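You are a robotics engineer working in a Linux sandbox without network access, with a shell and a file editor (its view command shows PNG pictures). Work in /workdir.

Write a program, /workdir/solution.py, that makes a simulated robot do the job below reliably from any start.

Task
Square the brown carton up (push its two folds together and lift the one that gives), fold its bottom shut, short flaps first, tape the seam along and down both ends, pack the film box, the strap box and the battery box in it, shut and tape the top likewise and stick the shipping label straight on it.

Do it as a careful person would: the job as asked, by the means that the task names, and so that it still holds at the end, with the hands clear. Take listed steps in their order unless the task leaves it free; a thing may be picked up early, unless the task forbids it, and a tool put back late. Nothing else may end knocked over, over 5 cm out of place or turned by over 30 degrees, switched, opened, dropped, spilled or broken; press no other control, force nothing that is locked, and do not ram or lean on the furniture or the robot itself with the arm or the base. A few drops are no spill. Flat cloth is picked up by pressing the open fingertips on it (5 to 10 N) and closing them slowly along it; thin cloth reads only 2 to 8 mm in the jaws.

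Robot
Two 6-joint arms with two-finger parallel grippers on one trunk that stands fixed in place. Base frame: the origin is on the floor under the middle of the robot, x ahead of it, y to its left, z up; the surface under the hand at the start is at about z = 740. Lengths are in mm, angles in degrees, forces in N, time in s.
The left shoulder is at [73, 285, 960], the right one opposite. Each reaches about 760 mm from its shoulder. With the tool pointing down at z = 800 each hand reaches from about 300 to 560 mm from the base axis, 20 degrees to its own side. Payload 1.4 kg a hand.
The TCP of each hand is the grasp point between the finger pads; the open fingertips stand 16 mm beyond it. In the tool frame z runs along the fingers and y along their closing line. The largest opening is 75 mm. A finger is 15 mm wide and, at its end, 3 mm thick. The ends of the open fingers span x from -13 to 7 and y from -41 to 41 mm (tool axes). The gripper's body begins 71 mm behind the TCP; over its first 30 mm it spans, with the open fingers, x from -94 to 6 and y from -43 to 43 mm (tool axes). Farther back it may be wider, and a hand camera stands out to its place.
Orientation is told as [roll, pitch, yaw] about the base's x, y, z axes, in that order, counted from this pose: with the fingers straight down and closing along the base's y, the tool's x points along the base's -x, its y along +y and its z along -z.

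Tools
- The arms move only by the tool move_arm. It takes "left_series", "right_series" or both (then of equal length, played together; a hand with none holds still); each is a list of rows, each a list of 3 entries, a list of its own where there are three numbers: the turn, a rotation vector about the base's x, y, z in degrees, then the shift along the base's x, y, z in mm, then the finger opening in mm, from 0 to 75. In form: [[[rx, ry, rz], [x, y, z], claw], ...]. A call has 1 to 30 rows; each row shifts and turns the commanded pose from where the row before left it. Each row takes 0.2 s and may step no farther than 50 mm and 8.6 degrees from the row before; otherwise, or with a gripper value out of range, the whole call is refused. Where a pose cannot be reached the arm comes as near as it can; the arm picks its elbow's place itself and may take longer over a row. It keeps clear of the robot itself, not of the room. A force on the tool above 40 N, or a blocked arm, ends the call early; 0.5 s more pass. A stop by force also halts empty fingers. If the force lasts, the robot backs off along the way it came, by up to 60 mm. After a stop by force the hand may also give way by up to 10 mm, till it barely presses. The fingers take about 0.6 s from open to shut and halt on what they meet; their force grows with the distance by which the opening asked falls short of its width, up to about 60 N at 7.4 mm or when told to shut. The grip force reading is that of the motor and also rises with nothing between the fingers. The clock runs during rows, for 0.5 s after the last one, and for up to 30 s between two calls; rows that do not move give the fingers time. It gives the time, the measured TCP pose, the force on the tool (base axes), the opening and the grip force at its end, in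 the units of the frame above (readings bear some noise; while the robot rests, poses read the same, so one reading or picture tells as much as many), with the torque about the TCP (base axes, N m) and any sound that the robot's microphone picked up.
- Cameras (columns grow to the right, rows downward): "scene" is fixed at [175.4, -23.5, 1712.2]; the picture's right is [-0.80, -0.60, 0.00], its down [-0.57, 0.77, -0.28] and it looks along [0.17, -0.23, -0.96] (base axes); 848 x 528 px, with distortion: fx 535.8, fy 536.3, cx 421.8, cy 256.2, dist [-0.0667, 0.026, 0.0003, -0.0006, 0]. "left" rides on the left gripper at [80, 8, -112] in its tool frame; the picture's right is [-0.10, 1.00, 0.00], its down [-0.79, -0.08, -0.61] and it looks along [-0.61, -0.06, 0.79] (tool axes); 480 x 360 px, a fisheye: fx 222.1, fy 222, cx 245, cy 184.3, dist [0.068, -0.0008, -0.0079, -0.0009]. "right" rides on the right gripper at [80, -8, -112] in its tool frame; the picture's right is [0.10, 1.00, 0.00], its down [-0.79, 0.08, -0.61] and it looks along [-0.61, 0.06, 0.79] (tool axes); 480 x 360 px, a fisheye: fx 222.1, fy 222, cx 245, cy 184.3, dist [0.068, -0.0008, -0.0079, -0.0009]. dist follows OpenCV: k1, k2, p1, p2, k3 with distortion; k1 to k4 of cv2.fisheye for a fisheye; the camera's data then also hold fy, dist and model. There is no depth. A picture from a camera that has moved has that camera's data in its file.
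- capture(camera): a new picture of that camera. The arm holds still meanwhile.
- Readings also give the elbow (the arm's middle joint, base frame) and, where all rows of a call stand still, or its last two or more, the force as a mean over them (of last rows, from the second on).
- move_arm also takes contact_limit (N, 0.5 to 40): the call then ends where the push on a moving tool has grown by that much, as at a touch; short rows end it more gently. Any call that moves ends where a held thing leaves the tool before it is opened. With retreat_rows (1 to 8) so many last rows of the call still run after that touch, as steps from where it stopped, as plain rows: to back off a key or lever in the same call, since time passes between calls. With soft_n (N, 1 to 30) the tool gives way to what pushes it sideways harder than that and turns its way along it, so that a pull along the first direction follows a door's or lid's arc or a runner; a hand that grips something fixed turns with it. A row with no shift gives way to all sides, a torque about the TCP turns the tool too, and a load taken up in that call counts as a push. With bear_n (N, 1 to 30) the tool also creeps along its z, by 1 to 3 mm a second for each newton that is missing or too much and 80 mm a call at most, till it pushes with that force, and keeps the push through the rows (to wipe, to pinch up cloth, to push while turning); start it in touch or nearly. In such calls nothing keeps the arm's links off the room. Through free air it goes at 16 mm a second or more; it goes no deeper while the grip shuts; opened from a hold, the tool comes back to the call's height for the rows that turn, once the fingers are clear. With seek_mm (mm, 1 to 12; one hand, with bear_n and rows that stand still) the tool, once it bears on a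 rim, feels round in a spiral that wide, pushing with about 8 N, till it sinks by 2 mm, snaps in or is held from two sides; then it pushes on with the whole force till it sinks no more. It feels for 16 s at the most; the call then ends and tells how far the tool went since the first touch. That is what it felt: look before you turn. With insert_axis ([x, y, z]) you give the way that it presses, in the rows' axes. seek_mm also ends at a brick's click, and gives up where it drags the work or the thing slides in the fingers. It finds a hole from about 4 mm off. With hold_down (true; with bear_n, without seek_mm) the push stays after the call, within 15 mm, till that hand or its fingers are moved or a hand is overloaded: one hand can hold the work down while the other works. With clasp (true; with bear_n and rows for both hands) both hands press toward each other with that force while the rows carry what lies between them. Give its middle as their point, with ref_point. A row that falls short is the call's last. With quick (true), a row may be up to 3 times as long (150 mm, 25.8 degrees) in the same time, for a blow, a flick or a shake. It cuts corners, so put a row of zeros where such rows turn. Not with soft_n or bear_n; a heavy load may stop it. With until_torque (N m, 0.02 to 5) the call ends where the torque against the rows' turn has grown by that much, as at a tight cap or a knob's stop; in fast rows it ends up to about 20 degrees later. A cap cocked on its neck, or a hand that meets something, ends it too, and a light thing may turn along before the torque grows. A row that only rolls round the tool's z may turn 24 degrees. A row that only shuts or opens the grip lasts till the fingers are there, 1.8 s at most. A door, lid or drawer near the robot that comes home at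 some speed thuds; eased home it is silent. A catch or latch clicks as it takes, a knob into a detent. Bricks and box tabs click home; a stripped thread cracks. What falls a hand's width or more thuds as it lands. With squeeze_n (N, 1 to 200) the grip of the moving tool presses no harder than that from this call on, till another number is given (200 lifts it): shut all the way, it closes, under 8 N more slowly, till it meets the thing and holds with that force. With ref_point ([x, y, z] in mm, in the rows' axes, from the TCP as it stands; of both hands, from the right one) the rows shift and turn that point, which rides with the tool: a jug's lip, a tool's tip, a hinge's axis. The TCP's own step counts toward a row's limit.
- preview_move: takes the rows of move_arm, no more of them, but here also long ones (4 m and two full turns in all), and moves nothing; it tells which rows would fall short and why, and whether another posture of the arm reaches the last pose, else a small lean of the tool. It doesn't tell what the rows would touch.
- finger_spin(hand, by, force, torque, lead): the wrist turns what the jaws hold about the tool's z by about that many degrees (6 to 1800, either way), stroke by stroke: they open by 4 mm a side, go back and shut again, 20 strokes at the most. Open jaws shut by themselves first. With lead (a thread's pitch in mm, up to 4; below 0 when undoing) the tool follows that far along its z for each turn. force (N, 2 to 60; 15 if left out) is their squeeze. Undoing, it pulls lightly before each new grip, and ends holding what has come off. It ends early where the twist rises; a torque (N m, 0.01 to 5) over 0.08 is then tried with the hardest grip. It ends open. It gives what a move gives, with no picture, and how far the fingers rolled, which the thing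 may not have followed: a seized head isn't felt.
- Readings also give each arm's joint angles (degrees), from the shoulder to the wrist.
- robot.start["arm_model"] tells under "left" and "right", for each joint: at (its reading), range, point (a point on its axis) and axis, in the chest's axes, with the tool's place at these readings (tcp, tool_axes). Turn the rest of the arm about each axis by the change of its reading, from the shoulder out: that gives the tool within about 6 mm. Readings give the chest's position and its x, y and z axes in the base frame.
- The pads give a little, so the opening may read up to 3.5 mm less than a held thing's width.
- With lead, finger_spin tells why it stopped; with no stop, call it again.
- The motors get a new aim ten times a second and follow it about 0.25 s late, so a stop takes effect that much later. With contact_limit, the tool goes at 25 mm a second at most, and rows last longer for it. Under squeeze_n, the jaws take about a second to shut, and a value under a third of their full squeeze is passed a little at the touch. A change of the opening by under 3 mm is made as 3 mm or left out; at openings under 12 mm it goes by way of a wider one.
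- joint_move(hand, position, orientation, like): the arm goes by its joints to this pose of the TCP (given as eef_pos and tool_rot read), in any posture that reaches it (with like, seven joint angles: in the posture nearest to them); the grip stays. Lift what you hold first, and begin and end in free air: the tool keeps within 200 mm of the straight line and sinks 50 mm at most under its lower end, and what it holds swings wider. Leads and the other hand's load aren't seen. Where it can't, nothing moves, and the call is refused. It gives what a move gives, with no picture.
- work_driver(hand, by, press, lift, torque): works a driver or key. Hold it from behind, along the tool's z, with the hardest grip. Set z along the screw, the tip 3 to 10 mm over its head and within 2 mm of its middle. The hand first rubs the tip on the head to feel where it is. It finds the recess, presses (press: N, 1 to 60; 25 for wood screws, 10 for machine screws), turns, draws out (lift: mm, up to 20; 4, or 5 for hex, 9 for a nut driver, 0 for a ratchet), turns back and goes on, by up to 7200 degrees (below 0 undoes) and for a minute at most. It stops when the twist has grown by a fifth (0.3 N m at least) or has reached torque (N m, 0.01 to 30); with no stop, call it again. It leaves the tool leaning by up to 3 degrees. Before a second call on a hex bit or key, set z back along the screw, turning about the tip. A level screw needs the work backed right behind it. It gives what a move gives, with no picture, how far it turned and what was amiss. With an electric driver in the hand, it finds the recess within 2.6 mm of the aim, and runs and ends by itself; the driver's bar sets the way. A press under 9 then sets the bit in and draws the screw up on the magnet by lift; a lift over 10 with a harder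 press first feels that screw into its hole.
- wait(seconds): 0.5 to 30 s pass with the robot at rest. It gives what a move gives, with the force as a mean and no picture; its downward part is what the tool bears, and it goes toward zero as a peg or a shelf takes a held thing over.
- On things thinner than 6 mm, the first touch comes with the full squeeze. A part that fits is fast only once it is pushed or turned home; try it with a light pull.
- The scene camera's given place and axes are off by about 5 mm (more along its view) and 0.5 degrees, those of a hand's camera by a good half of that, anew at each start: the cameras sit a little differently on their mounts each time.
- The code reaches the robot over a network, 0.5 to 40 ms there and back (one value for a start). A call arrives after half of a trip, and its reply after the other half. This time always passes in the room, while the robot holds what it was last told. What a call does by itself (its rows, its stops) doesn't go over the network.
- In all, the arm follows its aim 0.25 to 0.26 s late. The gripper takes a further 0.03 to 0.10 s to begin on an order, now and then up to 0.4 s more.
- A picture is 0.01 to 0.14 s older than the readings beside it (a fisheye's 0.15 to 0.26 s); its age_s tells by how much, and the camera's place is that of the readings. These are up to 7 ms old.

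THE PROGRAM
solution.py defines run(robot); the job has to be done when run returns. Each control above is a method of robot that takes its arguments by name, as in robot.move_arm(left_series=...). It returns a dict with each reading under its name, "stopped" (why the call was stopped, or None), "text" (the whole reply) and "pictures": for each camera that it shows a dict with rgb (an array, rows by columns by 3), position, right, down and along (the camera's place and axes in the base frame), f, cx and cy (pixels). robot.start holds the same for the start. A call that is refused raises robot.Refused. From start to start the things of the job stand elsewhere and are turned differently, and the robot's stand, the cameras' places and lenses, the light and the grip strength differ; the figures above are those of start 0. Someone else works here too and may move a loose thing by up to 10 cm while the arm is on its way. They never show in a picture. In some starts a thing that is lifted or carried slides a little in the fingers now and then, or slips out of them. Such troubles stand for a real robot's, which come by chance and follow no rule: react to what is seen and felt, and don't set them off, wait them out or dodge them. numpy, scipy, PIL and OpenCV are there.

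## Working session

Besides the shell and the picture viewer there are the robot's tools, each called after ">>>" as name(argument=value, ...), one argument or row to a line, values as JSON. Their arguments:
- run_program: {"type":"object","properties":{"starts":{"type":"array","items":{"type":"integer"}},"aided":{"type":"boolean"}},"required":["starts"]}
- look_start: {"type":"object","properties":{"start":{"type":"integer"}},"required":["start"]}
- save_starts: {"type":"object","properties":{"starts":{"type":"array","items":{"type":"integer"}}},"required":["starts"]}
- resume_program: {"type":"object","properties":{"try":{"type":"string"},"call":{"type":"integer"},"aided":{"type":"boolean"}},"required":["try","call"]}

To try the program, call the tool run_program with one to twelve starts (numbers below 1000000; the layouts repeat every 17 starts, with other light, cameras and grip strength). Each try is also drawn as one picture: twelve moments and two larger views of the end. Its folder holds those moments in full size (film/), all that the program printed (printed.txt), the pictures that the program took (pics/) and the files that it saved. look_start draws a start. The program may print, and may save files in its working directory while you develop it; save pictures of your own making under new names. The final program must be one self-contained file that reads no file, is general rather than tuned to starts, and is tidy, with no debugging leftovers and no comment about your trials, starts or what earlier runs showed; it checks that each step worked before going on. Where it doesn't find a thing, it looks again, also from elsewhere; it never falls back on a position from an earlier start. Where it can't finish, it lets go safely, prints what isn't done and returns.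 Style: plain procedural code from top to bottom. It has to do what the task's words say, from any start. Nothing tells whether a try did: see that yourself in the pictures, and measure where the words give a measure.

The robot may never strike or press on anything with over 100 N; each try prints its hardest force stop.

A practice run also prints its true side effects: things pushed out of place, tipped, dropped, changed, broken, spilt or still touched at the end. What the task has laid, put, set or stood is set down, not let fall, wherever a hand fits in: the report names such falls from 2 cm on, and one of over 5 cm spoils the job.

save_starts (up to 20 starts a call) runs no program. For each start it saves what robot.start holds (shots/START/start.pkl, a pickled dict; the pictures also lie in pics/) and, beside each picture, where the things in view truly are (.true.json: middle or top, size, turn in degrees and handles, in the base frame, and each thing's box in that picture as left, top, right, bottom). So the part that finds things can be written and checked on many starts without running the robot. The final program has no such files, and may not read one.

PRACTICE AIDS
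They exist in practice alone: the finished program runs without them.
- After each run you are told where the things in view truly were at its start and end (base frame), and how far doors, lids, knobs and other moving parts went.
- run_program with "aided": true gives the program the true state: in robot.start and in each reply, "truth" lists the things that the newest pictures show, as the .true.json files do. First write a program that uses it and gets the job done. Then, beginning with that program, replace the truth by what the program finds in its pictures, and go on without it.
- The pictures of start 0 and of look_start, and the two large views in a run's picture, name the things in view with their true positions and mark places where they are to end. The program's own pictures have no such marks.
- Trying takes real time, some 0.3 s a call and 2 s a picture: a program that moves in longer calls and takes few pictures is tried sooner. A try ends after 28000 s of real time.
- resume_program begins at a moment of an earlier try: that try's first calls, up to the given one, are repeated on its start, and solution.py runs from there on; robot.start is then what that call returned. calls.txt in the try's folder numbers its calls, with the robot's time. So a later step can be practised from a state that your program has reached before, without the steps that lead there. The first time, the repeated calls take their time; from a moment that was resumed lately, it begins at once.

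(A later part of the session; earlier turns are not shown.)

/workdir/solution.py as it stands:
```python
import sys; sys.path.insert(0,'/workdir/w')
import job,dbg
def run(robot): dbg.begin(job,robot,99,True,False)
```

View /workdir/w/a.png

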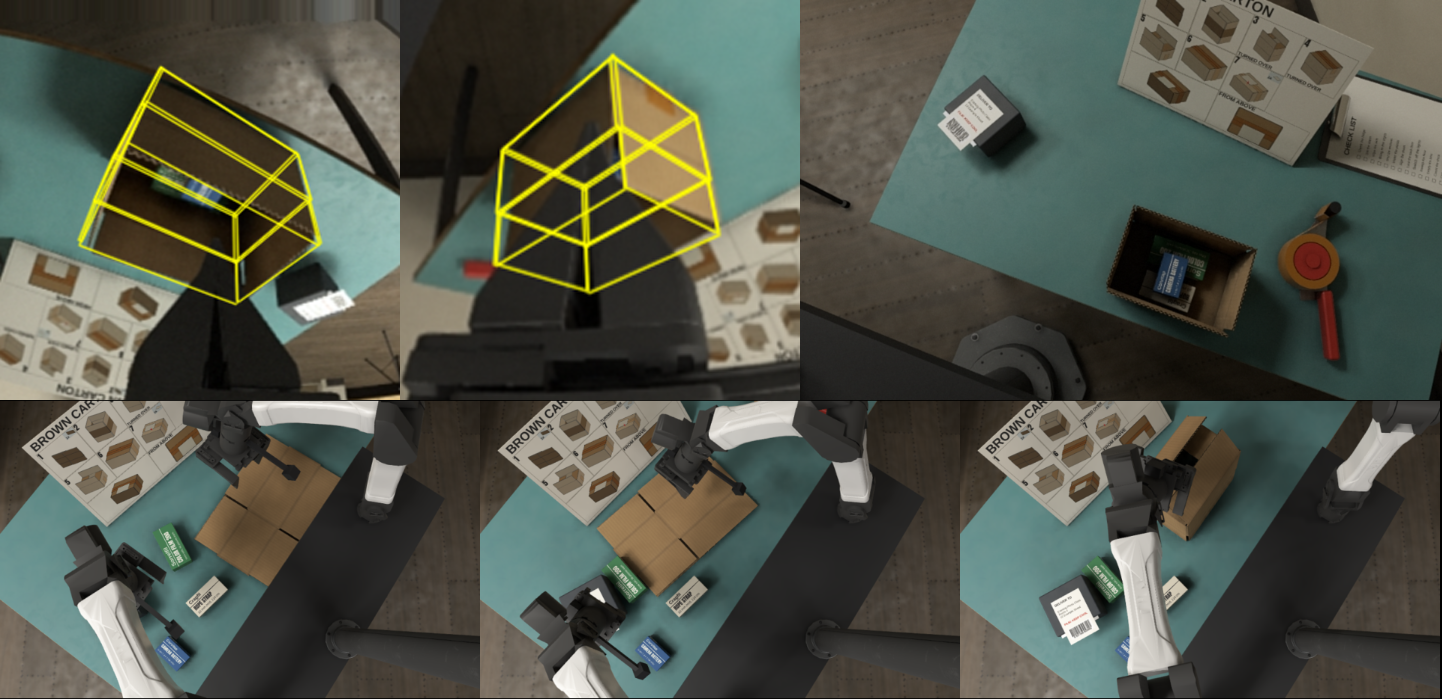

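```bash
cd /workdir/w; wc -l job.py core.py see.py; cat mk.sh
```

```text
 1248 job.py
  366 core.py
  312 see.py
 1926 total
#!/bin/bash
# mk.sh LAST [shots]: development solution.py that runs w/job.py up to step LAST
cat > /workdir/solution.py <<X
import sys; sys.path.insert(0,'/workdir/w')
import job,dbg
def run(robot): dbg.begin(job,robot,${1:-99},${2:-True},${3:-False})
X
```

```bash
cd /workdir/w; cat core.py
```

```text
"""Squares a carton up, shuts and tapes its bottom, packs three boxes, shuts and tapes its top, and labels it.

The arms are soft, so all moves are planned on a model of their joints: the command leads the wanted pose by what load
and friction will take from it, and a push is made by commanding the give that belongs to that force. Arms and cameras
are calibrated first, on the flat carton and the table's edges. Things are found by fitting coloured solids to pictures.
Each of the STEPS at the end looks first and raises Trouble if it has not worked; run() then lets go and does it again.

Lengths are in mm, angles in degrees and forces in N.
A place is (x, y, yaw). The carton's own y runs along its seam, the tape gun's own x from its handle to its roller.
A waypoint is (position, rotation matrix, wrench that the tool exerts, finger opening or None to keep it).
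A shape is a list of layers (colour, convex solids), of which a later one hides an earlier one.
"""
from contextlib import suppress
from itertools import chain, product

import cv2
import numpy as np
from scipy.spatial.transform import Rotation


class State:
    """What the program knows about the robot and the job.

    robot, reply, heard    the robot, its last reply, and the sounds that it has heard
    arm, errors, teal      the calibration: each arm's model, each camera's errors, and the table's colour in it
    aim, sent              each hand's last waypoint, and the pose that was commanded for it
    last, drag             each arm's last planned joint angles, and which way their friction acts
    claw, load             each hand's commanded opening, and the weight and centre of what it carries
    height, parking        the height at which hands cross the table, and where they wait
    edge, work             the x of the table's near edge, and the place at which the carton is shut
    carton, shape, bare    the carton's place, the shape in which it was last seen, and the table that showed within it
    angle                  the angle between its side walls and the table, while it lies
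    hinge, flaps           the height of its upper flaps' creases, and how far these flaps are folded in
    things, lies, glanced  the places of the loose things, how each lies, and where a hand's camera last saw it
    gun_home, gun_astray   where the tape gun belongs, and whether it may lie elsewhere
    hub                    how broad the gun's hub looked when it was taken
    fetched, label_roll    the box that is being packed, and the roll of the left hand while it holds the label
    """


class Trouble(Exception):
    """Something is not as it should be."""


def check(condition, trouble):
    if not condition:
        raise Trouble(trouble)


S = State()
HANDS = ('left', 'right')
SIDE = {'left': 1, 'right': -1}
TABLE = 740.0
HALF_WIDTH, HALF_LENGTH = 79, 114  # of the squared carton
BOTTOM_UP, UPRIGHT = TABLE + 177, TABLE + 106  # heights of its upper creases; bottom up it stands on its open flaps
LID, FEEDER, HANDLE = UPRIGHT + 2, TABLE + 75, TABLE + 29  # heights of its shut top, the label, and the gun's handle


# ------------------------------------------------------------------ geometry
def vec(*a):
    return np.array(a, float)


def unit(v):
    return np.asarray(v, float) / np.linalg.norm(v)


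def sin(a):
    return np.sin(np.radians(a))


def cos(a):
    return np.cos(np.radians(a))


def atan(y, x):
    return np.degrees(np.arctan2(y, x))


def turned(v):
    return Rotation.from_rotvec(np.radians(v)).as_matrix()


def turn_of(R):
    return np.degrees(Rotation.from_matrix(R).as_rotvec())


def Rx(a):
    return np.array([[1, 0, 0], [0, cos(a), -sin(a)], [0, sin(a), cos(a)]])


def Ry(a):
    return np.array([[cos(a), 0, sin(a)], [0, 1, 0], [-sin(a), 0, cos(a)]])


def Rz(a):
    return np.array([[cos(a), -sin(a), 0], [sin(a), cos(a), 0], [0, 0, 1]])


UP = vec(0, 0, 1)
DOWN = np.diag([-1.0, 1, -1])


def rpy(roll, pitch, yaw=0):
    """The tool's axes for an orientation as the robot tells it."""
    return Rz(yaw) @ Ry(pitch) @ Rx(roll) @ DOWN


def frame(z, x=None, y=None):
    """The axes with this z, and with their x or y as near as can be to the given one."""
    z = unit(z)
    x = np.cross(y, z) if x is None else np.asarray(x, float)
    x = unit(x - z * (x @ z))
    return np.array([x, np.cross(z, x), z]).T


# ------------------------------------------------------------------ the arms
Q_LOW = vec(-148, -88, 2, -88, 2, -118)
Q_HIGH = vec(173, 118, 175, 88, 178, 118)
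WRIST = vec(44, 0, 166.3)
UPPER, FORE, BEND = 264.0, np.hypot(245, 60), atan(60, 245)
FLANGE = np.array([[0, 0, 1.0], [0, 1, 0], [-1, 0, 0]])
STIFFNESS = vec(80, 80, 80, 10, 10, 10)  # N m per radian
FRICTION = vec(0.36, 1.2, 1.05, 1.05, 1.05, 1.05)  # degrees by which each joint trails
FLEX = 0.35  # mm per N that the joints' readings do not show


def arm_model(h, errors=np.zeros(12)):
    """An arm's place, its tilt and its joints' zeros, given how these differ from the drawing."""
    return vec(60, 300 * SIDE[h], 960) + errors[:3], turned(errors[3:6]), errors[6:12]


DRAWING = {h: arm_model(h) for h in HANDS}


def links(h, q, arm=None):
    """Points on the six joints' axes, those axes, and the tool's pose."""
    base, tilt, zeros = arm or S.arm[h]
    s, q = -SIDE[h], q + zeros
    Z = tilt @ Rz(s * q[0])
    shoulder = base + Z @ vec(20, 0, 0)
    elbow = shoulder + Z @ Ry(q[1]) @ vec(0, 0, UPPER)
    knuckle = elbow + Z @ Ry(q[1] + q[2] - 90) @ vec(245, 0, 60)
    R4 = Z @ Ry(q[1] + q[2] - 90 + q[3])
    wrist = knuckle + 74 * R4[:, 0]
    R = R4 @ Rz(SIDE[h] * (q[4] - 90)) @ Rx(s * q[5]) @ FLANGE
    points = np.array([base, shoulder, elbow, knuckle, wrist, wrist])
    axes = np.array([s * Z[:, 2], Z[:, 1], Z[:, 1], Z[:, 1], SIDE[h] * R4[:, 2], s * R[:, 2]])
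    return points, axes, wrist + R @ WRIST, R


def fk(h, q, arm=None):
    return links(h, q, arm)[2:]


def ik(h, p, R):
    """Joint angles for a pose, and how many degrees they keep from their ends."""
    base, tilt, zeros = S.arm[h]
    s = -SIDE[h]
    W = (p - R @ WRIST - base) @ tilt
    a = atan(W[1], W[0])
    local = Rz(-a) @ tilt.T @ R
    d = local[:, 2]
    side = np.degrees(np.arcsin(np.clip(d[1], -1, 1)))
    dip = (atan(-d[2], d[0]) + 120) % 360 - 120
    u, v = np.hypot(W[0], W[1]) - 20 - 74 * cos(dip), W[2] + 74 * sin(dip)
    D = np.hypot(u, v)
    inner = np.degrees(np.arccos(np.clip((UPPER ** 2 + FORE ** 2 - D * D) / (2 * UPPER * FORE), -1, 1)))
    lift = np.degrees(np.arccos(np.clip((UPPER ** 2 + D * D - FORE ** 2) / (2 * UPPER * D), -1, 1)))
    q2, q3 = atan(u, v) - lift, 180 - inner + BEND
    M = (Ry(dip) @ Rz(side)).T @ local @ FLANGE.T
    q = vec(s * a, q2, q3, dip - (q2 + q3 - 90), 90 + SIDE[h] * side, s * atan(M[2, 1], M[1, 1])) - zeros
    return q, min((q - Q_LOW).min(), (Q_HIGH - q).min(), (UPPER + FORE - D) * 0.8)


def margin(h, way):
    return ik(h, way[0], way[1])[1]


def azimuth(h, p):
    return atan(p[1] - 300 * SIDE[h], p[0] - 60)


def eased(h, way, heading=None):
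    """The waypoint, with the fingers leaning outward, or toward the heading, as far as its reach asks."""
    axis = Rz(azimuth(h, way[0]) if heading is None else heading) @ vec(0, -1, 0)
    leaning = [(way[0], turned(axis * a) @ way[1], *way[2:]) for a in range(0, 60, 4)]
    return next((w for w in leaning if margin(h, w) > 4), max(leaning, key=lambda w: margin(h, w)))


def give(h, q, wrench):
    """How far the soft joints yield (degrees) while the tool exerts a wrench about its TCP."""
    points, axes, p, R = links(h, q)
    moments = np.cross((p - points) / 1000, wrench[:3]) + wrench[3:]
    return np.degrees((axes * moments).sum(1) / STIFFNESS)


def read_pose(h):
    """A hand's pose as the robot reads it."""
    return np.array(S.reply[h + '_eef_pos']), rpy(*S.reply[h + '_tool_rot'])


def pose(h):
    """A hand's pose by the calibrated model."""
    return fk(h, joints(h))


def joints(h):
    return np.array(S.reply[h + '_joint angles'])[[0, 1, 3, 4, 5, 6]]


def width(h):
    return S.reply[h + '_width']


def at(p, R, point=(0, 0, 0), push=(0, 0, 0), claw=None):
    """A waypoint: the tool's point (tool axes) is at p and pushes with that force."""
    arm, push = R @ vec(*point), vec(*push)
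    return vec(*p) - arm + FLEX * push, R, np.r_[push, np.cross(arm / 1000, push)], claw


def tip(p, R, push=(0, 0, 0), claw=None, side=0):
    """A waypoint for the fingertips, or with side for one of them."""
    return at(p, R, (0, side, 16), push, claw)


def start_arms(robot):
    S.robot, S.reply, S.arm = robot, robot.start, dict(DRAWING)
    S.sent, S.aim, S.drag, S.claw, S.load, S.last = {}, {}, {}, {}, {}, {}
    S.height, S.heard = 1010, []
    for h in HANDS:
        S.claw[h], S.load[h] = float(np.clip(width(h), 0, 75)), None
        take_reading(h)


def take_reading(h):
    S.sent[h], S.aim[h] = read_pose(h), (*pose(h), np.zeros(6), None)
    S.drag[h], S.last[h] = np.zeros(6), joints(h)


def command(h, q, wrench):
    """The pose to ask for, so that the arm comes to q against its load and its joints' friction."""
    if S.load[h] is not None:
        weight, centre = S.load[h]
        wrench = wrench + np.r_[weight * UP, np.cross(fk(h, q)[1] @ centre / 1000, weight * UP)]
    q = q + give(h, q, wrench)
    S.drag[h] = np.clip(S.drag[h] + (q - S.last[h]) * 5, -1, 1)
    S.last[h] = q
    q = q + S.drag[h] * FRICTION
    q[2] = max(q[2], BEND + 6)
    return fk(h, np.clip(q, Q_LOW + 0.5, Q_HIGH - 0.5), DRAWING[h])


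def start_afresh(h):
    """After a stop the commanded pose is not known exactly, so it is set anew to where the hand is."""
    take_reading(h)
    p, R = command(h, joints(h), np.zeros(6))
    angles = Rotation.from_matrix(R @ DOWN).as_euler('xyz', degrees=True)
    with suppress(S.robot.Refused):
        S.reply = S.robot.joint_move(hand=h, position=p.tolist(), orientation=angles.tolist(),
                                     like=S.reply[h + '_joint angles'])
        S.sent[h] = (p, R)


def softness(h, way, direction):
    """By how many mm the hand gives for each newton with which it pushes."""
    q = ik(h, *way[:2])[0]
    return np.linalg.norm(fk(h, q + give(h, q, np.r_[direction, 0, 0, 0]))[0] - fk(h, q)[0])


def rows_needed(a, b, speed, turn):
    far = max(np.linalg.norm(b[0] - a[0]) / speed, np.linalg.norm(turn_of(b[1] @ a[1].T)) / turn)
    return max(1, int(np.ceil(far - 1e-6)))


def between(a, b, t):
    return a[0] + (b[0] - a[0]) * t, turned(turn_of(b[1] @ a[1].T) * t) @ a[1]


def move(speed=30, turn=6, rest=0, swing=False, options={}, **ways):
    """Takes each hand through its waypoints, in straight lines or (swing) by its joints.
    Speed and turn are per row."""
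    ways = {h: [w] if isinstance(w, tuple) else list(w) for h, w in ways.items()}
    rows = {h: [] for h in ways}
    sent = dict(S.sent)
    for k in range(max(map(len, ways.values()))):
        goal = {h: w[min(k, len(w) - 1)] for h, w in ways.items()}
        ends = {h: (ik(h, *S.aim[h][:2])[0], ik(h, *goal[h][:2])[0]) for h in ways}
        n = max(rows_needed(S.aim[h], goal[h], speed, turn) for h in ways)
        if swing:
            n = max([n] + [int(abs(b - a).max() / turn) for a, b in ends.values()])
        for h in ways:
            S.claw[h] = S.claw[h] if goal[h][3] is None else float(goal[h][3])
            if margin(h, goal[h]) < -1: print('UNREACH', h, goal[h][0].round(), ends[h][1].round())  # DEV
        for t in np.arange(1, n + 1) / n:
            step = {}
            for h in ways:
                a, b = ends[h]
                q = a + (b - a) * t if swing else ik(h, *between(S.aim[h], goal[h], t))[0]
                step[h] = command(h, q, S.aim[h][2] + (goal[h][2] - S.aim[h][2]) * t)
            parts = max(rows_needed(sent[h], step[h], 48, 8.3) for h in ways)
            for h in ways:
                rows[h] += [(*between(sent[h], step[h], (i + 1) / parts), S.claw[h]) for i in range(parts)]
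            sent.update(step)
        S.aim.update(goal)
    for h in ways:
        rows[h] += rows[h][-1:] * rest
    play(rows, options)


def play(rows, options):
    """Sends rows of poses to the robot, as steps and in calls of the allowed length."""
    for first in range(0, max(map(len, rows.values())), 30):
        series, sent = {}, dict(S.sent)
        for h in rows:
            series[h + '_series'] = []
            for p, R, claw in rows[h][first:first + 30]:
                series[h + '_series'].append([turn_of(R @ sent[h][1].T).tolist(), (p - sent[h][0]).tolist(), claw])
                sent[h] = (p, R)
        S.reply, S.sent = S.robot.move_arm(**series, **options), sent
        S.heard += [line for line in S.reply['text'].split('\n') if line.startswith('heard')]
        if S.reply['stopped'] or 'out of reach' in S.reply['text']:
            print('STOP', str(S.reply['stopped'] or [l for l in S.reply['text'].split('\n') if 'out of reach' in l]).replace('stopped in ', '').split('(the readings')[0].split('; the commanded')[0])  # DEV
            for h in HANDS:
                start_afresh(h)
            raise Trouble('an arm was stopped on its way')


def raised(h, way):
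    return eased(h, (vec(*way[0][:2], max(way[0][2], S.height)), way[1], np.zeros(6), None))


def travel(speed=20, **ways):
    """Up, across above everything on the table, and down to the waypoint."""
    low = {h: raised(h, S.aim[h]) for h in ways if S.aim[h][0][2] < S.height - 5}
    high = {h: (*raised(h, w)[:3], w[3]) for h, w in ways.items()}
    if low:
        move(speed=35, **low)
    move(speed=45, turn=8, swing=True, **high)
    if any(w[0][2] < S.height for w in ways.values()):
        move(speed=speed, **ways)


def grip(rest=2, **claws):
    """Opens or shuts the fingers. If a stop halts them, they are told once more."""
    with suppress(Trouble):
        return move(rest=rest, **{h: (*S.aim[h][:3], claw) for h, claw in claws.items()})
    move(rest=rest, **{h: S.aim[h] for h in claws})


def shifted(h, d, claw=None):
    return S.aim[h][0] + d, S.aim[h][1], np.zeros(6), claw


def wait(seconds):
    S.reply = S.robot.wait(seconds=seconds)


def fingertips(h):
    p, R = pose(h)
    return p + 16 * R[:, 2]


def together(*steps):
    """Turns a row of steps for both hands into each hand's waypoints."""
    return {h: [step[h] for step in steps] for h in steps[0]}
```

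```bash
cd /workdir/w; cat see.py
```

```text
from core import *  # DEV


# ------------------------------------------------------------------ cameras
def project(pic, P):
    """The pixels at which a picture shows these points."""
    x, y, z = np.moveaxis((P - pic['position']) @ pic['axes'], -1, 0)
    k = pic['dist']
    if pic['model'] == 'fisheye':
        r = np.hypot(x, y) + 1e-9
        t = np.minimum(np.arctan2(r, z), 1.5)
        u, v = np.array([x, y]) * t * np.polyval([*k[3::-1], 1], t * t) / r
    else:
        x, y = np.array([x, y]) / np.maximum(z, 1)
        r2 = x * x + y * y
        s = 1 + r2 * (k[0] + r2 * (k[1] + r2 * k[4]))
        u = x * s + 2 * k[2] * x * y + k[3] * (r2 + 2 * x * x)
        v = y * s + 2 * k[3] * x * y + k[2] * (r2 + 2 * y * y)
    return np.stack([pic['f'] * u + pic['cx'], pic['fy'] * v + pic['cy']], -1)


def placed(pic, errors):
    """The picture with its camera's place, corrected by the errors of the camera and its arm."""
    camera = pic['camera']
    p, R = (0, np.eye(3)) if camera == 'scene' else fk(camera, pic['joints'], arm_model(camera, errors[6:]))
    return dict(pic, position=p + R @ (pic['place'] + errors[:3]), axes=R @ turned(errors[3:6]) @ pic['turn'])


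def tones_of(rgb, camera):
    """Redness, blueness and lightness, counted from those of the teal table, the least red of all large surfaces.
    What is too bright for the camera counts as white."""
    r, g, b = np.log(cv2.GaussianBlur(rgb.astype(np.float32), (0, 0), 0.7) + 4).transpose(2, 0, 1)
    tones = np.dstack([r - g, b - g, g])
    lit = tones[g > 3.8]
    if camera not in S.teal:
        S.teal[camera] = np.median(lit[lit[:, 0] <= np.percentile(lit[:, 0], 10)], axis=0)
    teal = lit[(abs(lit - S.teal[camera])[:, :2] < (0.18, 0.14)).all(1)]
    tones -= np.median(teal, axis=0) if len(teal) > 0.04 * g.size else S.teal[camera]
    tones[(np.maximum(r, b) > 5.51) & (g > 5.2), :2] = 0.35, -0.03
    return tones


def take(camera):
    pic = dict(S.robot.capture(camera=camera)['pictures'][camera], camera=camera)
    pic['place'], pic['turn'] = np.array(pic['position']), np.array([pic['right'], pic['down'], pic['along']]).T
    if camera != 'scene':
        p, R = read_pose(camera)
        pic.update(place=(pic['place'] - p) @ R, turn=R.T @ pic['turn'], joints=joints(camera))
    pic['tones'] = tones_of(pic['rgb'], camera)
    S.keep(pic)  # DEV
    return placed(pic, S.errors[camera])


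def sample(image, uv):
    return cv2.remap(image, uv.astype(np.float32), None, cv2.INTER_LINEAR, borderValue=(9, 9, 9))


# The ranges of redness, blueness and lightness.
COLOURS = {'table': ((-0.25, 0.16), (-0.09, 0.12), (-1.3, 0.6)),
           'floor': ((0.33, 0.55), (-0.2, 0.1), (-1.3, 0.6)),
           'brown': ((0.44, 0.8), (-0.58, -0.2), (-1.6, 0.6)),
           'deep brown': ((0.55, 0.85), (-0.85, -0.35), (-3, -0.6)),
           'green': ((-1.2, 0.2), (-0.7, -0.13), (-1.6, 0.6)),
           'blue': ((-1.2, 0.22), (0.17, 1.2), (-1.8, 0.6)),
           'cream': ((0.27, 0.5), (-0.19, 0.02), (-0.6, 1.2)),
           'white': ((0.22, 0.48), (-0.1, 0.12), (0.1, 1.2)),
           'grey': ((0.22, 0.5), (-0.18, 0.12), (-0.9, 0.7)),
           'dark': ((0.1, 0.48), (-0.1, 0.25), (-3, -0.12)),
           'orange': ((0.66, 1.1), (-1.6, -0.58), (-1.8, 0.6)),
           'red': ((1.12, 3), (-0.5, 0.2), (-2.5, 0.3))}
BLENDS = {'card': ('brown', 'deep brown'), 'tape': ('orange', 'deep brown'),
          'taped card': ('brown', 'deep brown', 'orange')}


def coloured(tones, colour):
    ranges = [np.array(COLOURS[name]).T for name in BLENDS.get(colour, (colour,))]
    return np.any([((tones > low) & (tones < high)).all(-1) for low, high in ranges], axis=0).astype(np.float32)


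# ------------------------------------------------------------------ finding things
def block(x, y, z):
    return np.array([(a, b, c) for a in x for b in y for c in z], float)


def drum(x, y, radius, z):
    return np.array([(x + radius * cos(a), y + radius * sin(a), c) for a in range(0, 360, 20) for c in z])


def frame_of(place, z=0):
    """Turns coordinates of a thing at place (x, y, yaw) into those of the base."""
    return lambda *p: vec(place[0], place[1], z) + np.squeeze(np.array(p, float)) @ Rz(place[2]).T


def plan_view(pic, centre, half, step):
    """The picture as it lies on the level plane through centre, with x down the rows."""
    grid = np.arange(-(half // step), half // step + 1) * step
    P = centre + np.dstack([*np.meshgrid(grid, grid, indexing='ij'), np.zeros((len(grid),) * 2)])
    return dict(tones=sample(pic['tones'], project(pic, P)), points=P, eye=pic['position'], step=step)


def paint(view, shape, place):
    """Which of a shape's layers each pixel of the view would show, 0 for none."""
    eye, corner = view['eye'], view['points'][0, 0]
    image = np.zeros(view['tones'].shape[:2], np.uint8)
    for number, (colour, solids) in enumerate(shape, 1):
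        for solid in solids:
            rays = frame_of(place)(solid) - eye
            P = eye + rays * ((corner[2] - eye[2]) / np.minimum(rays[:, 2:], -5))
            outline = cv2.convexHull(((P - corner)[:, 1::-1] / view['step'] * 16).astype(np.int32))
            cv2.fillConvexPoly(image, outline, number, shift=4)
    return image


def evidence(view, shape):
    """For each layer of a shape, how far each pixel speaks for it or against it."""
    table = coloured(view['tones'], 'table')
    return [coloured(view['tones'], colour) - table for colour, solids in shape]


def extent(shape):
    """The height of a shape's middle, and its radius."""
    P = np.vstack([solid for colour, solids in shape for solid in solids])
    return (P[:, 2].min() + P[:, 2].max()) / 2, np.hypot(P[:, 0], P[:, 1]).max()


def ring(image, gap, breadth):
    near, far = [cv2.dilate(image, np.ones((2 * n + 1,) * 2)) > 0 for n in (gap, gap + breadth)]
    return far & ~near


def search(pic, shape, near, reach, turn):
    """The rough place, within reach and turn of near, that suits a shape standing free on the table."""
    z, radius = extent(shape)
    half = radius * 1.3 + 60
    view, small = [plan_view(pic, vec(*near[:2], z), h, 4) for h in (half + reach, half)]
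    inside = evidence(view, shape)
    around = coloured(view['tones'], 'table') - coloured(view['tones'], shape[-1][0])
    best, rim = [], len(small['tones']) // 2
    for yaw in near[2] + np.arange(-turn, turn + 1, 6):
        image = paint(small, shape, (*near[:2], yaw))
        pairs = [(w, image == number) for number, w in enumerate(inside, 1)] + [(0.7 * around, ring(image, 1, 3))]
        score = sum(cv2.matchTemplate(w, np.float32(mask / (mask.sum() + 1)), cv2.TM_CCORR) for w, mask in pairs)
        i, j = np.unravel_index(score.argmax(), score.shape)
        best.append((score.max(), *view['points'][i + rim, j + rim, :2], yaw))
    return np.array(max(best)[1:])


def fit(pic, shape, place, steps=(8, 4, 2, 1)):
    """The best place near the given one, and how well it suits: 1 if the shape has its colours all over,
    less where bare table shows within its outline, its colour goes on outside, or its last layer is missing."""
    z, radius = extent(shape)
    view = plan_view(pic, vec(*place[:2], z), radius * 1.5 + 70, 1 + radius // 120 * 0.5)
    weights = evidence(view, shape)

    def shown(p):
        image = paint(view, shape, p)
        return np.concatenate([w[image == number] for number, w in enumerate(weights, 1)])

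    ways = [np.array(w) * (1, 1, 60 / radius) for w in np.vstack([np.eye(3), -np.eye(3)])]
    score = shown(place).sum()
    for step in steps:
        for _ in range(12):
            better, p = max(((shown(place + step * w).sum(), place + step * w) for w in ways), key=lambda t: t[0])
            if better <= score:
                break
            score, place = better, p
    within, image = shown(place), paint(view, shape, place)
    spilt, last = np.sum(weights[-1][ring(image, 0, 20)] > 0), weights[-1][image == len(shape)]
    return place, min((within.sum() - spilt) / (len(within) + 1), last.sum() / (len(last) + 1) + 0.25)


def locate(pic, shape, near, reach=110, turn=30):
    return fit(pic, shape, search(pic, shape, near, reach, turn))


def lying_carton(angle, far=126):
    """The carton on its side, its side walls at that angle to the table."""
    low = [block((-126, far), (y,), (743,)) for y in (-113, 113)]
    high = [edge + vec(0, -154 * cos(angle), 5 + 150 * sin(angle)) for edge in low]
    return [('taped card', [np.vstack(wall) for wall in (low, high, (low[0], high[0]), (low[1], high[1]))])]


def standing_carton(hinge, far=0, near=0, short=0):
    """The carton on end, with its upper flaps folded in by so many degrees. Bottom up, it is open below."""
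    long_wall, short_wall = HALF_WIDTH - vec(4, 0), HALF_LENGTH - vec(4, 0)
    solids = [block((-78, 78), (-113, 113), (TABLE, TABLE + 4))] if hinge == UPRIGHT else []
    for s, long in ((1, far), (-1, near)):
        solids.append(block(s * long_wall, (-HALF_LENGTH, HALF_LENGTH), (TABLE, hinge)))
        solids.append(block((-HALF_WIDTH, HALF_WIDTH), s * short_wall, (TABLE, hinge)))
        solids.append(np.vstack([block(s * (long_wall - r * sin(long)), (-111, 111), (hinge + r * cos(long),))
                                 for r in (0, 75)]))
        solids.append(np.vstack([block((-74, 74), s * (short_wall - r * sin(short)), (hinge + r * cos(short),))
                                 for r in (0, 72)]))
    return [('taped card', solids)]


def box_shape(name, floor):
    colour, size = BOXES[name]
    return [(colour, [block(*np.outer(size[:2], (-0.5, 0.5)), (floor, floor + size[2]))])]


def gun_on_edge(side, pitch):
    """The tape gun standing on the edge where its roll (side 1) or its roller is, its head raised by pitch."""
    R = Ry(-pitch) @ Rx(-90 * side)
    head = np.vstack([drum(37, 8, 54, (-24, 24)), drum(138, -48, 15, (-24, 24))]) @ R.T
    handle = block((-150, -26), (-29, -5), (-15, 15)) @ R.T
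    lift = (TABLE - head[:, 2].min()) * UP
    return [('tape', [head + lift]), ('red', [handle + lift])]


BOXES = {'film box': ('green', vec(114, 56, 38)), 'strap box': ('cream', vec(100, 50, 40)),
         'battery box': ('blue', vec(76, 48, 30))}
SHAPES = {name: {'face up': box_shape(name, TABLE)} for name in BOXES}
SHAPES['label'] = {'face up': [('dark', [block((-34, 85), (-60, 60), (TABLE, 813))]),
                               ('white', [block((-57, 57), (-38, 38), (FEEDER,))])]}
SHAPES['tape gun'] = {
    'face up': [('orange', [drum(37, 8, 54, (745, 793))]),
                ('red', [drum(37, 8, 35, (796,)), block((-150, -26), (-29, -5), (754, 784))])],
    'face down': [('orange', [drum(37, -8, 54, (741, 789))]), ('red', [drum(37, -8, 35, (789,))]),
                  ('grey', [np.array([(-47, -23, 787), (58, -23, 794), (138, 52, 799), (-47, 34, 787)])]),
                  ('red', [block((-150, -50), (5, 29), (746, 776))])],
    'on its roll': gun_on_edge(1, 21), 'on its nose': gun_on_edge(1, -49), 'on its roller': gun_on_edge(-1, 7)}
FLAT_CARTON = [('card', [block((-125, 125), (-258, 108), (745, 751))])]


# ------------------------------------------------------------------ calibration
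# How large the errors may be: a camera's place and turn, then its arm's place, tilt and joints' zeros;
# for the landmarks, the flat carton's place and the table's four edges.
SPREAD = {'scene': [6] * 3 + [0.5] * 3, 'landmarks': [50, 50, 10] + [20] * 4}
SPREAD['left'] = SPREAD['right'] = [2.5] * 3 + [0.3] * 3 + [9, 9, 5, 0.7, 0.7, 0.1] + [1, 1, 1, 2.5, 2, 4]


def landmarks(marks):
    """Points on the edges of the flat carton and of the table, and the edges' outward normals."""
    carton = [(x, s * (185 if abs(x) < 50 else 182), 750 - 2.5 * s, 0, s, 0)
              for x in (-110, -90, -70, -30, -10, 10, 30, 70, 90, 110) for s in (1, -1)]
    carton += [(s * 126, y, 752.5, s, 0, 0) for y in range(-175, 25, 12) for s in (1, -1)]
    carton += [(s * 124, y, 747, s, 0, 0) for y in range(50, 180, 20) for s in (1, -1)]
    carton = np.array(carton, float)
    near, far, right, left = marks[3:]
    table = [(x, y, TABLE, s, 0, 0) for x, s in ((near, -1), (far, 1)) for y in np.linspace(right + 30, left - 30, 40)]
    table += [(x, y, TABLE, 0, s, 0) for y, s in ((right, -1), (left, 1)) for x in np.linspace(near + 30, far - 30, 24)]
    both = np.vstack([np.c_[frame_of(marks)(carton[:, :3] - vec(0, 75, 0)), carton[:, 3:] @ Rz(marks[2]).T], table])
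    return both[:, :3], both[:, 3:], np.arange(len(both)) < len(carton)


def edges(pic, marks, reach):
    """Looks across each landmark for its edge: which were found, where, and the way across."""
    P, normal, of_carton = landmarks(marks)
    uv = project(pic, P)
    across = (project(pic, P + np.cross(normal, UP)) - uv)[:, ::-1] * (1, -1)
    across *= np.sign(((project(pic, P + normal) - uv) * across).sum(1, keepdims=True))
    across /= np.linalg.norm(across, axis=1, keepdims=True) + 1e-9
    steps = np.arange(-reach - 4, reach + 4.1, 0.5)
    lines = uv[:, None] + steps[:, None] * across[:, None]
    tones, rgb = sample(pic['tones'], lines), sample(pic['rgb'].astype(np.float32), lines)
    brown, table, floor = [coloured(tones, colour) for colour in ('card', 'table', 'floor')]

    def ahead(a, n):
        return np.roll(a, -n, 1)

    fits = np.where(of_carton[:, None], ahead(brown, -5) * ahead(brown, -8) * (1 - ahead(brown, 5)) * ahead(table, 8),
                    ahead(table, -5) * ahead(table, -8) * ahead(floor, 5) * ahead(floor, 8))
    signal = np.where(of_carton[:, None], rgb[..., 0], rgb[..., 1] - rgb[..., 0])
    drop = ahead(signal, -2) - ahead(signal, 2)
    best = (drop * fits)[:, 8:-8].argmax(1) + 8
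    rows, around = np.arange(len(P))[:, None], best[:, None] + np.arange(-3, 4)
    weight = np.maximum(drop[rows, around] - 0.3 * drop[rows, best[:, None]], 1e-9)
    offset = (weight * steps[around]).sum(1) / weight.sum(1)
    found = (drop * fits)[rows[:, 0], best] > 10
    return found, (uv + across * offset[:, None])[found], across[found]


def calibrate(pics, marks):
    """Finds the errors of arms and cameras with which all pictures agree about the landmarks.
    Returns the landmarks and the pixels by which they still disagree."""
    cuts = np.cumsum([len(s) for s in SPREAD.values()])[:-1]
    spread = np.concatenate(list(SPREAD.values()))

    def parts(x):
        errors = dict(zip(SPREAD, np.split(x * spread, cuts)))
        return errors, marks + errors['landmarks']

    def misses(x, seen):
        errors, now = parts(x)
        P = landmarks(now)[0]
        return np.concatenate([((project(placed(pic, errors[pic['camera']]), P[found]) - uv) * across).sum(1)
                               for pic, (found, uv, across) in zip(pics, seen)])

    x = np.zeros(len(spread))
    for reach in (40, 30, 20, 12, 8, 5, 3, 3):
        errors, now = parts(x)
        seen = [edges(placed(pic, errors[pic['camera']]), now, reach) for pic in pics]
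        miss = misses(x, seen)
        slope = np.array([misses(x + d, seen) - miss for d in np.eye(len(x)) * 0.01]).T / 0.01
        step = np.zeros(len(x))
        for _ in range(8):
            weighted = slope.T * (0.5 / (1 + ((miss + slope @ step) / (0.2 * reach)) ** 2))
            step = -np.linalg.solve(weighted @ slope + np.eye(len(x)), weighted @ miss + x)
        x += step
    S.errors, now = parts(x)
    S.arm = {h: arm_model(h, S.errors[h][6:]) for h in HANDS}
    return now, np.median(abs(miss))


def table_edges(pic):
    """Its near, far, right and left edge, as far as the picture shows the table."""
    view = plan_view(pic, vec(550, -200, TABLE), 900, 4)
    table = cv2.morphologyEx(coloured(view['tones'], 'table'), cv2.MORPH_OPEN, np.ones((5, 5)))
    P = view['points'][table > 0]
    check(len(P), 'the table is not to be seen')
    return np.r_[np.percentile(P[:, 0], (0.2, 99.8)), np.percentile(P[:, 1], (0.2, 99.8))]
```

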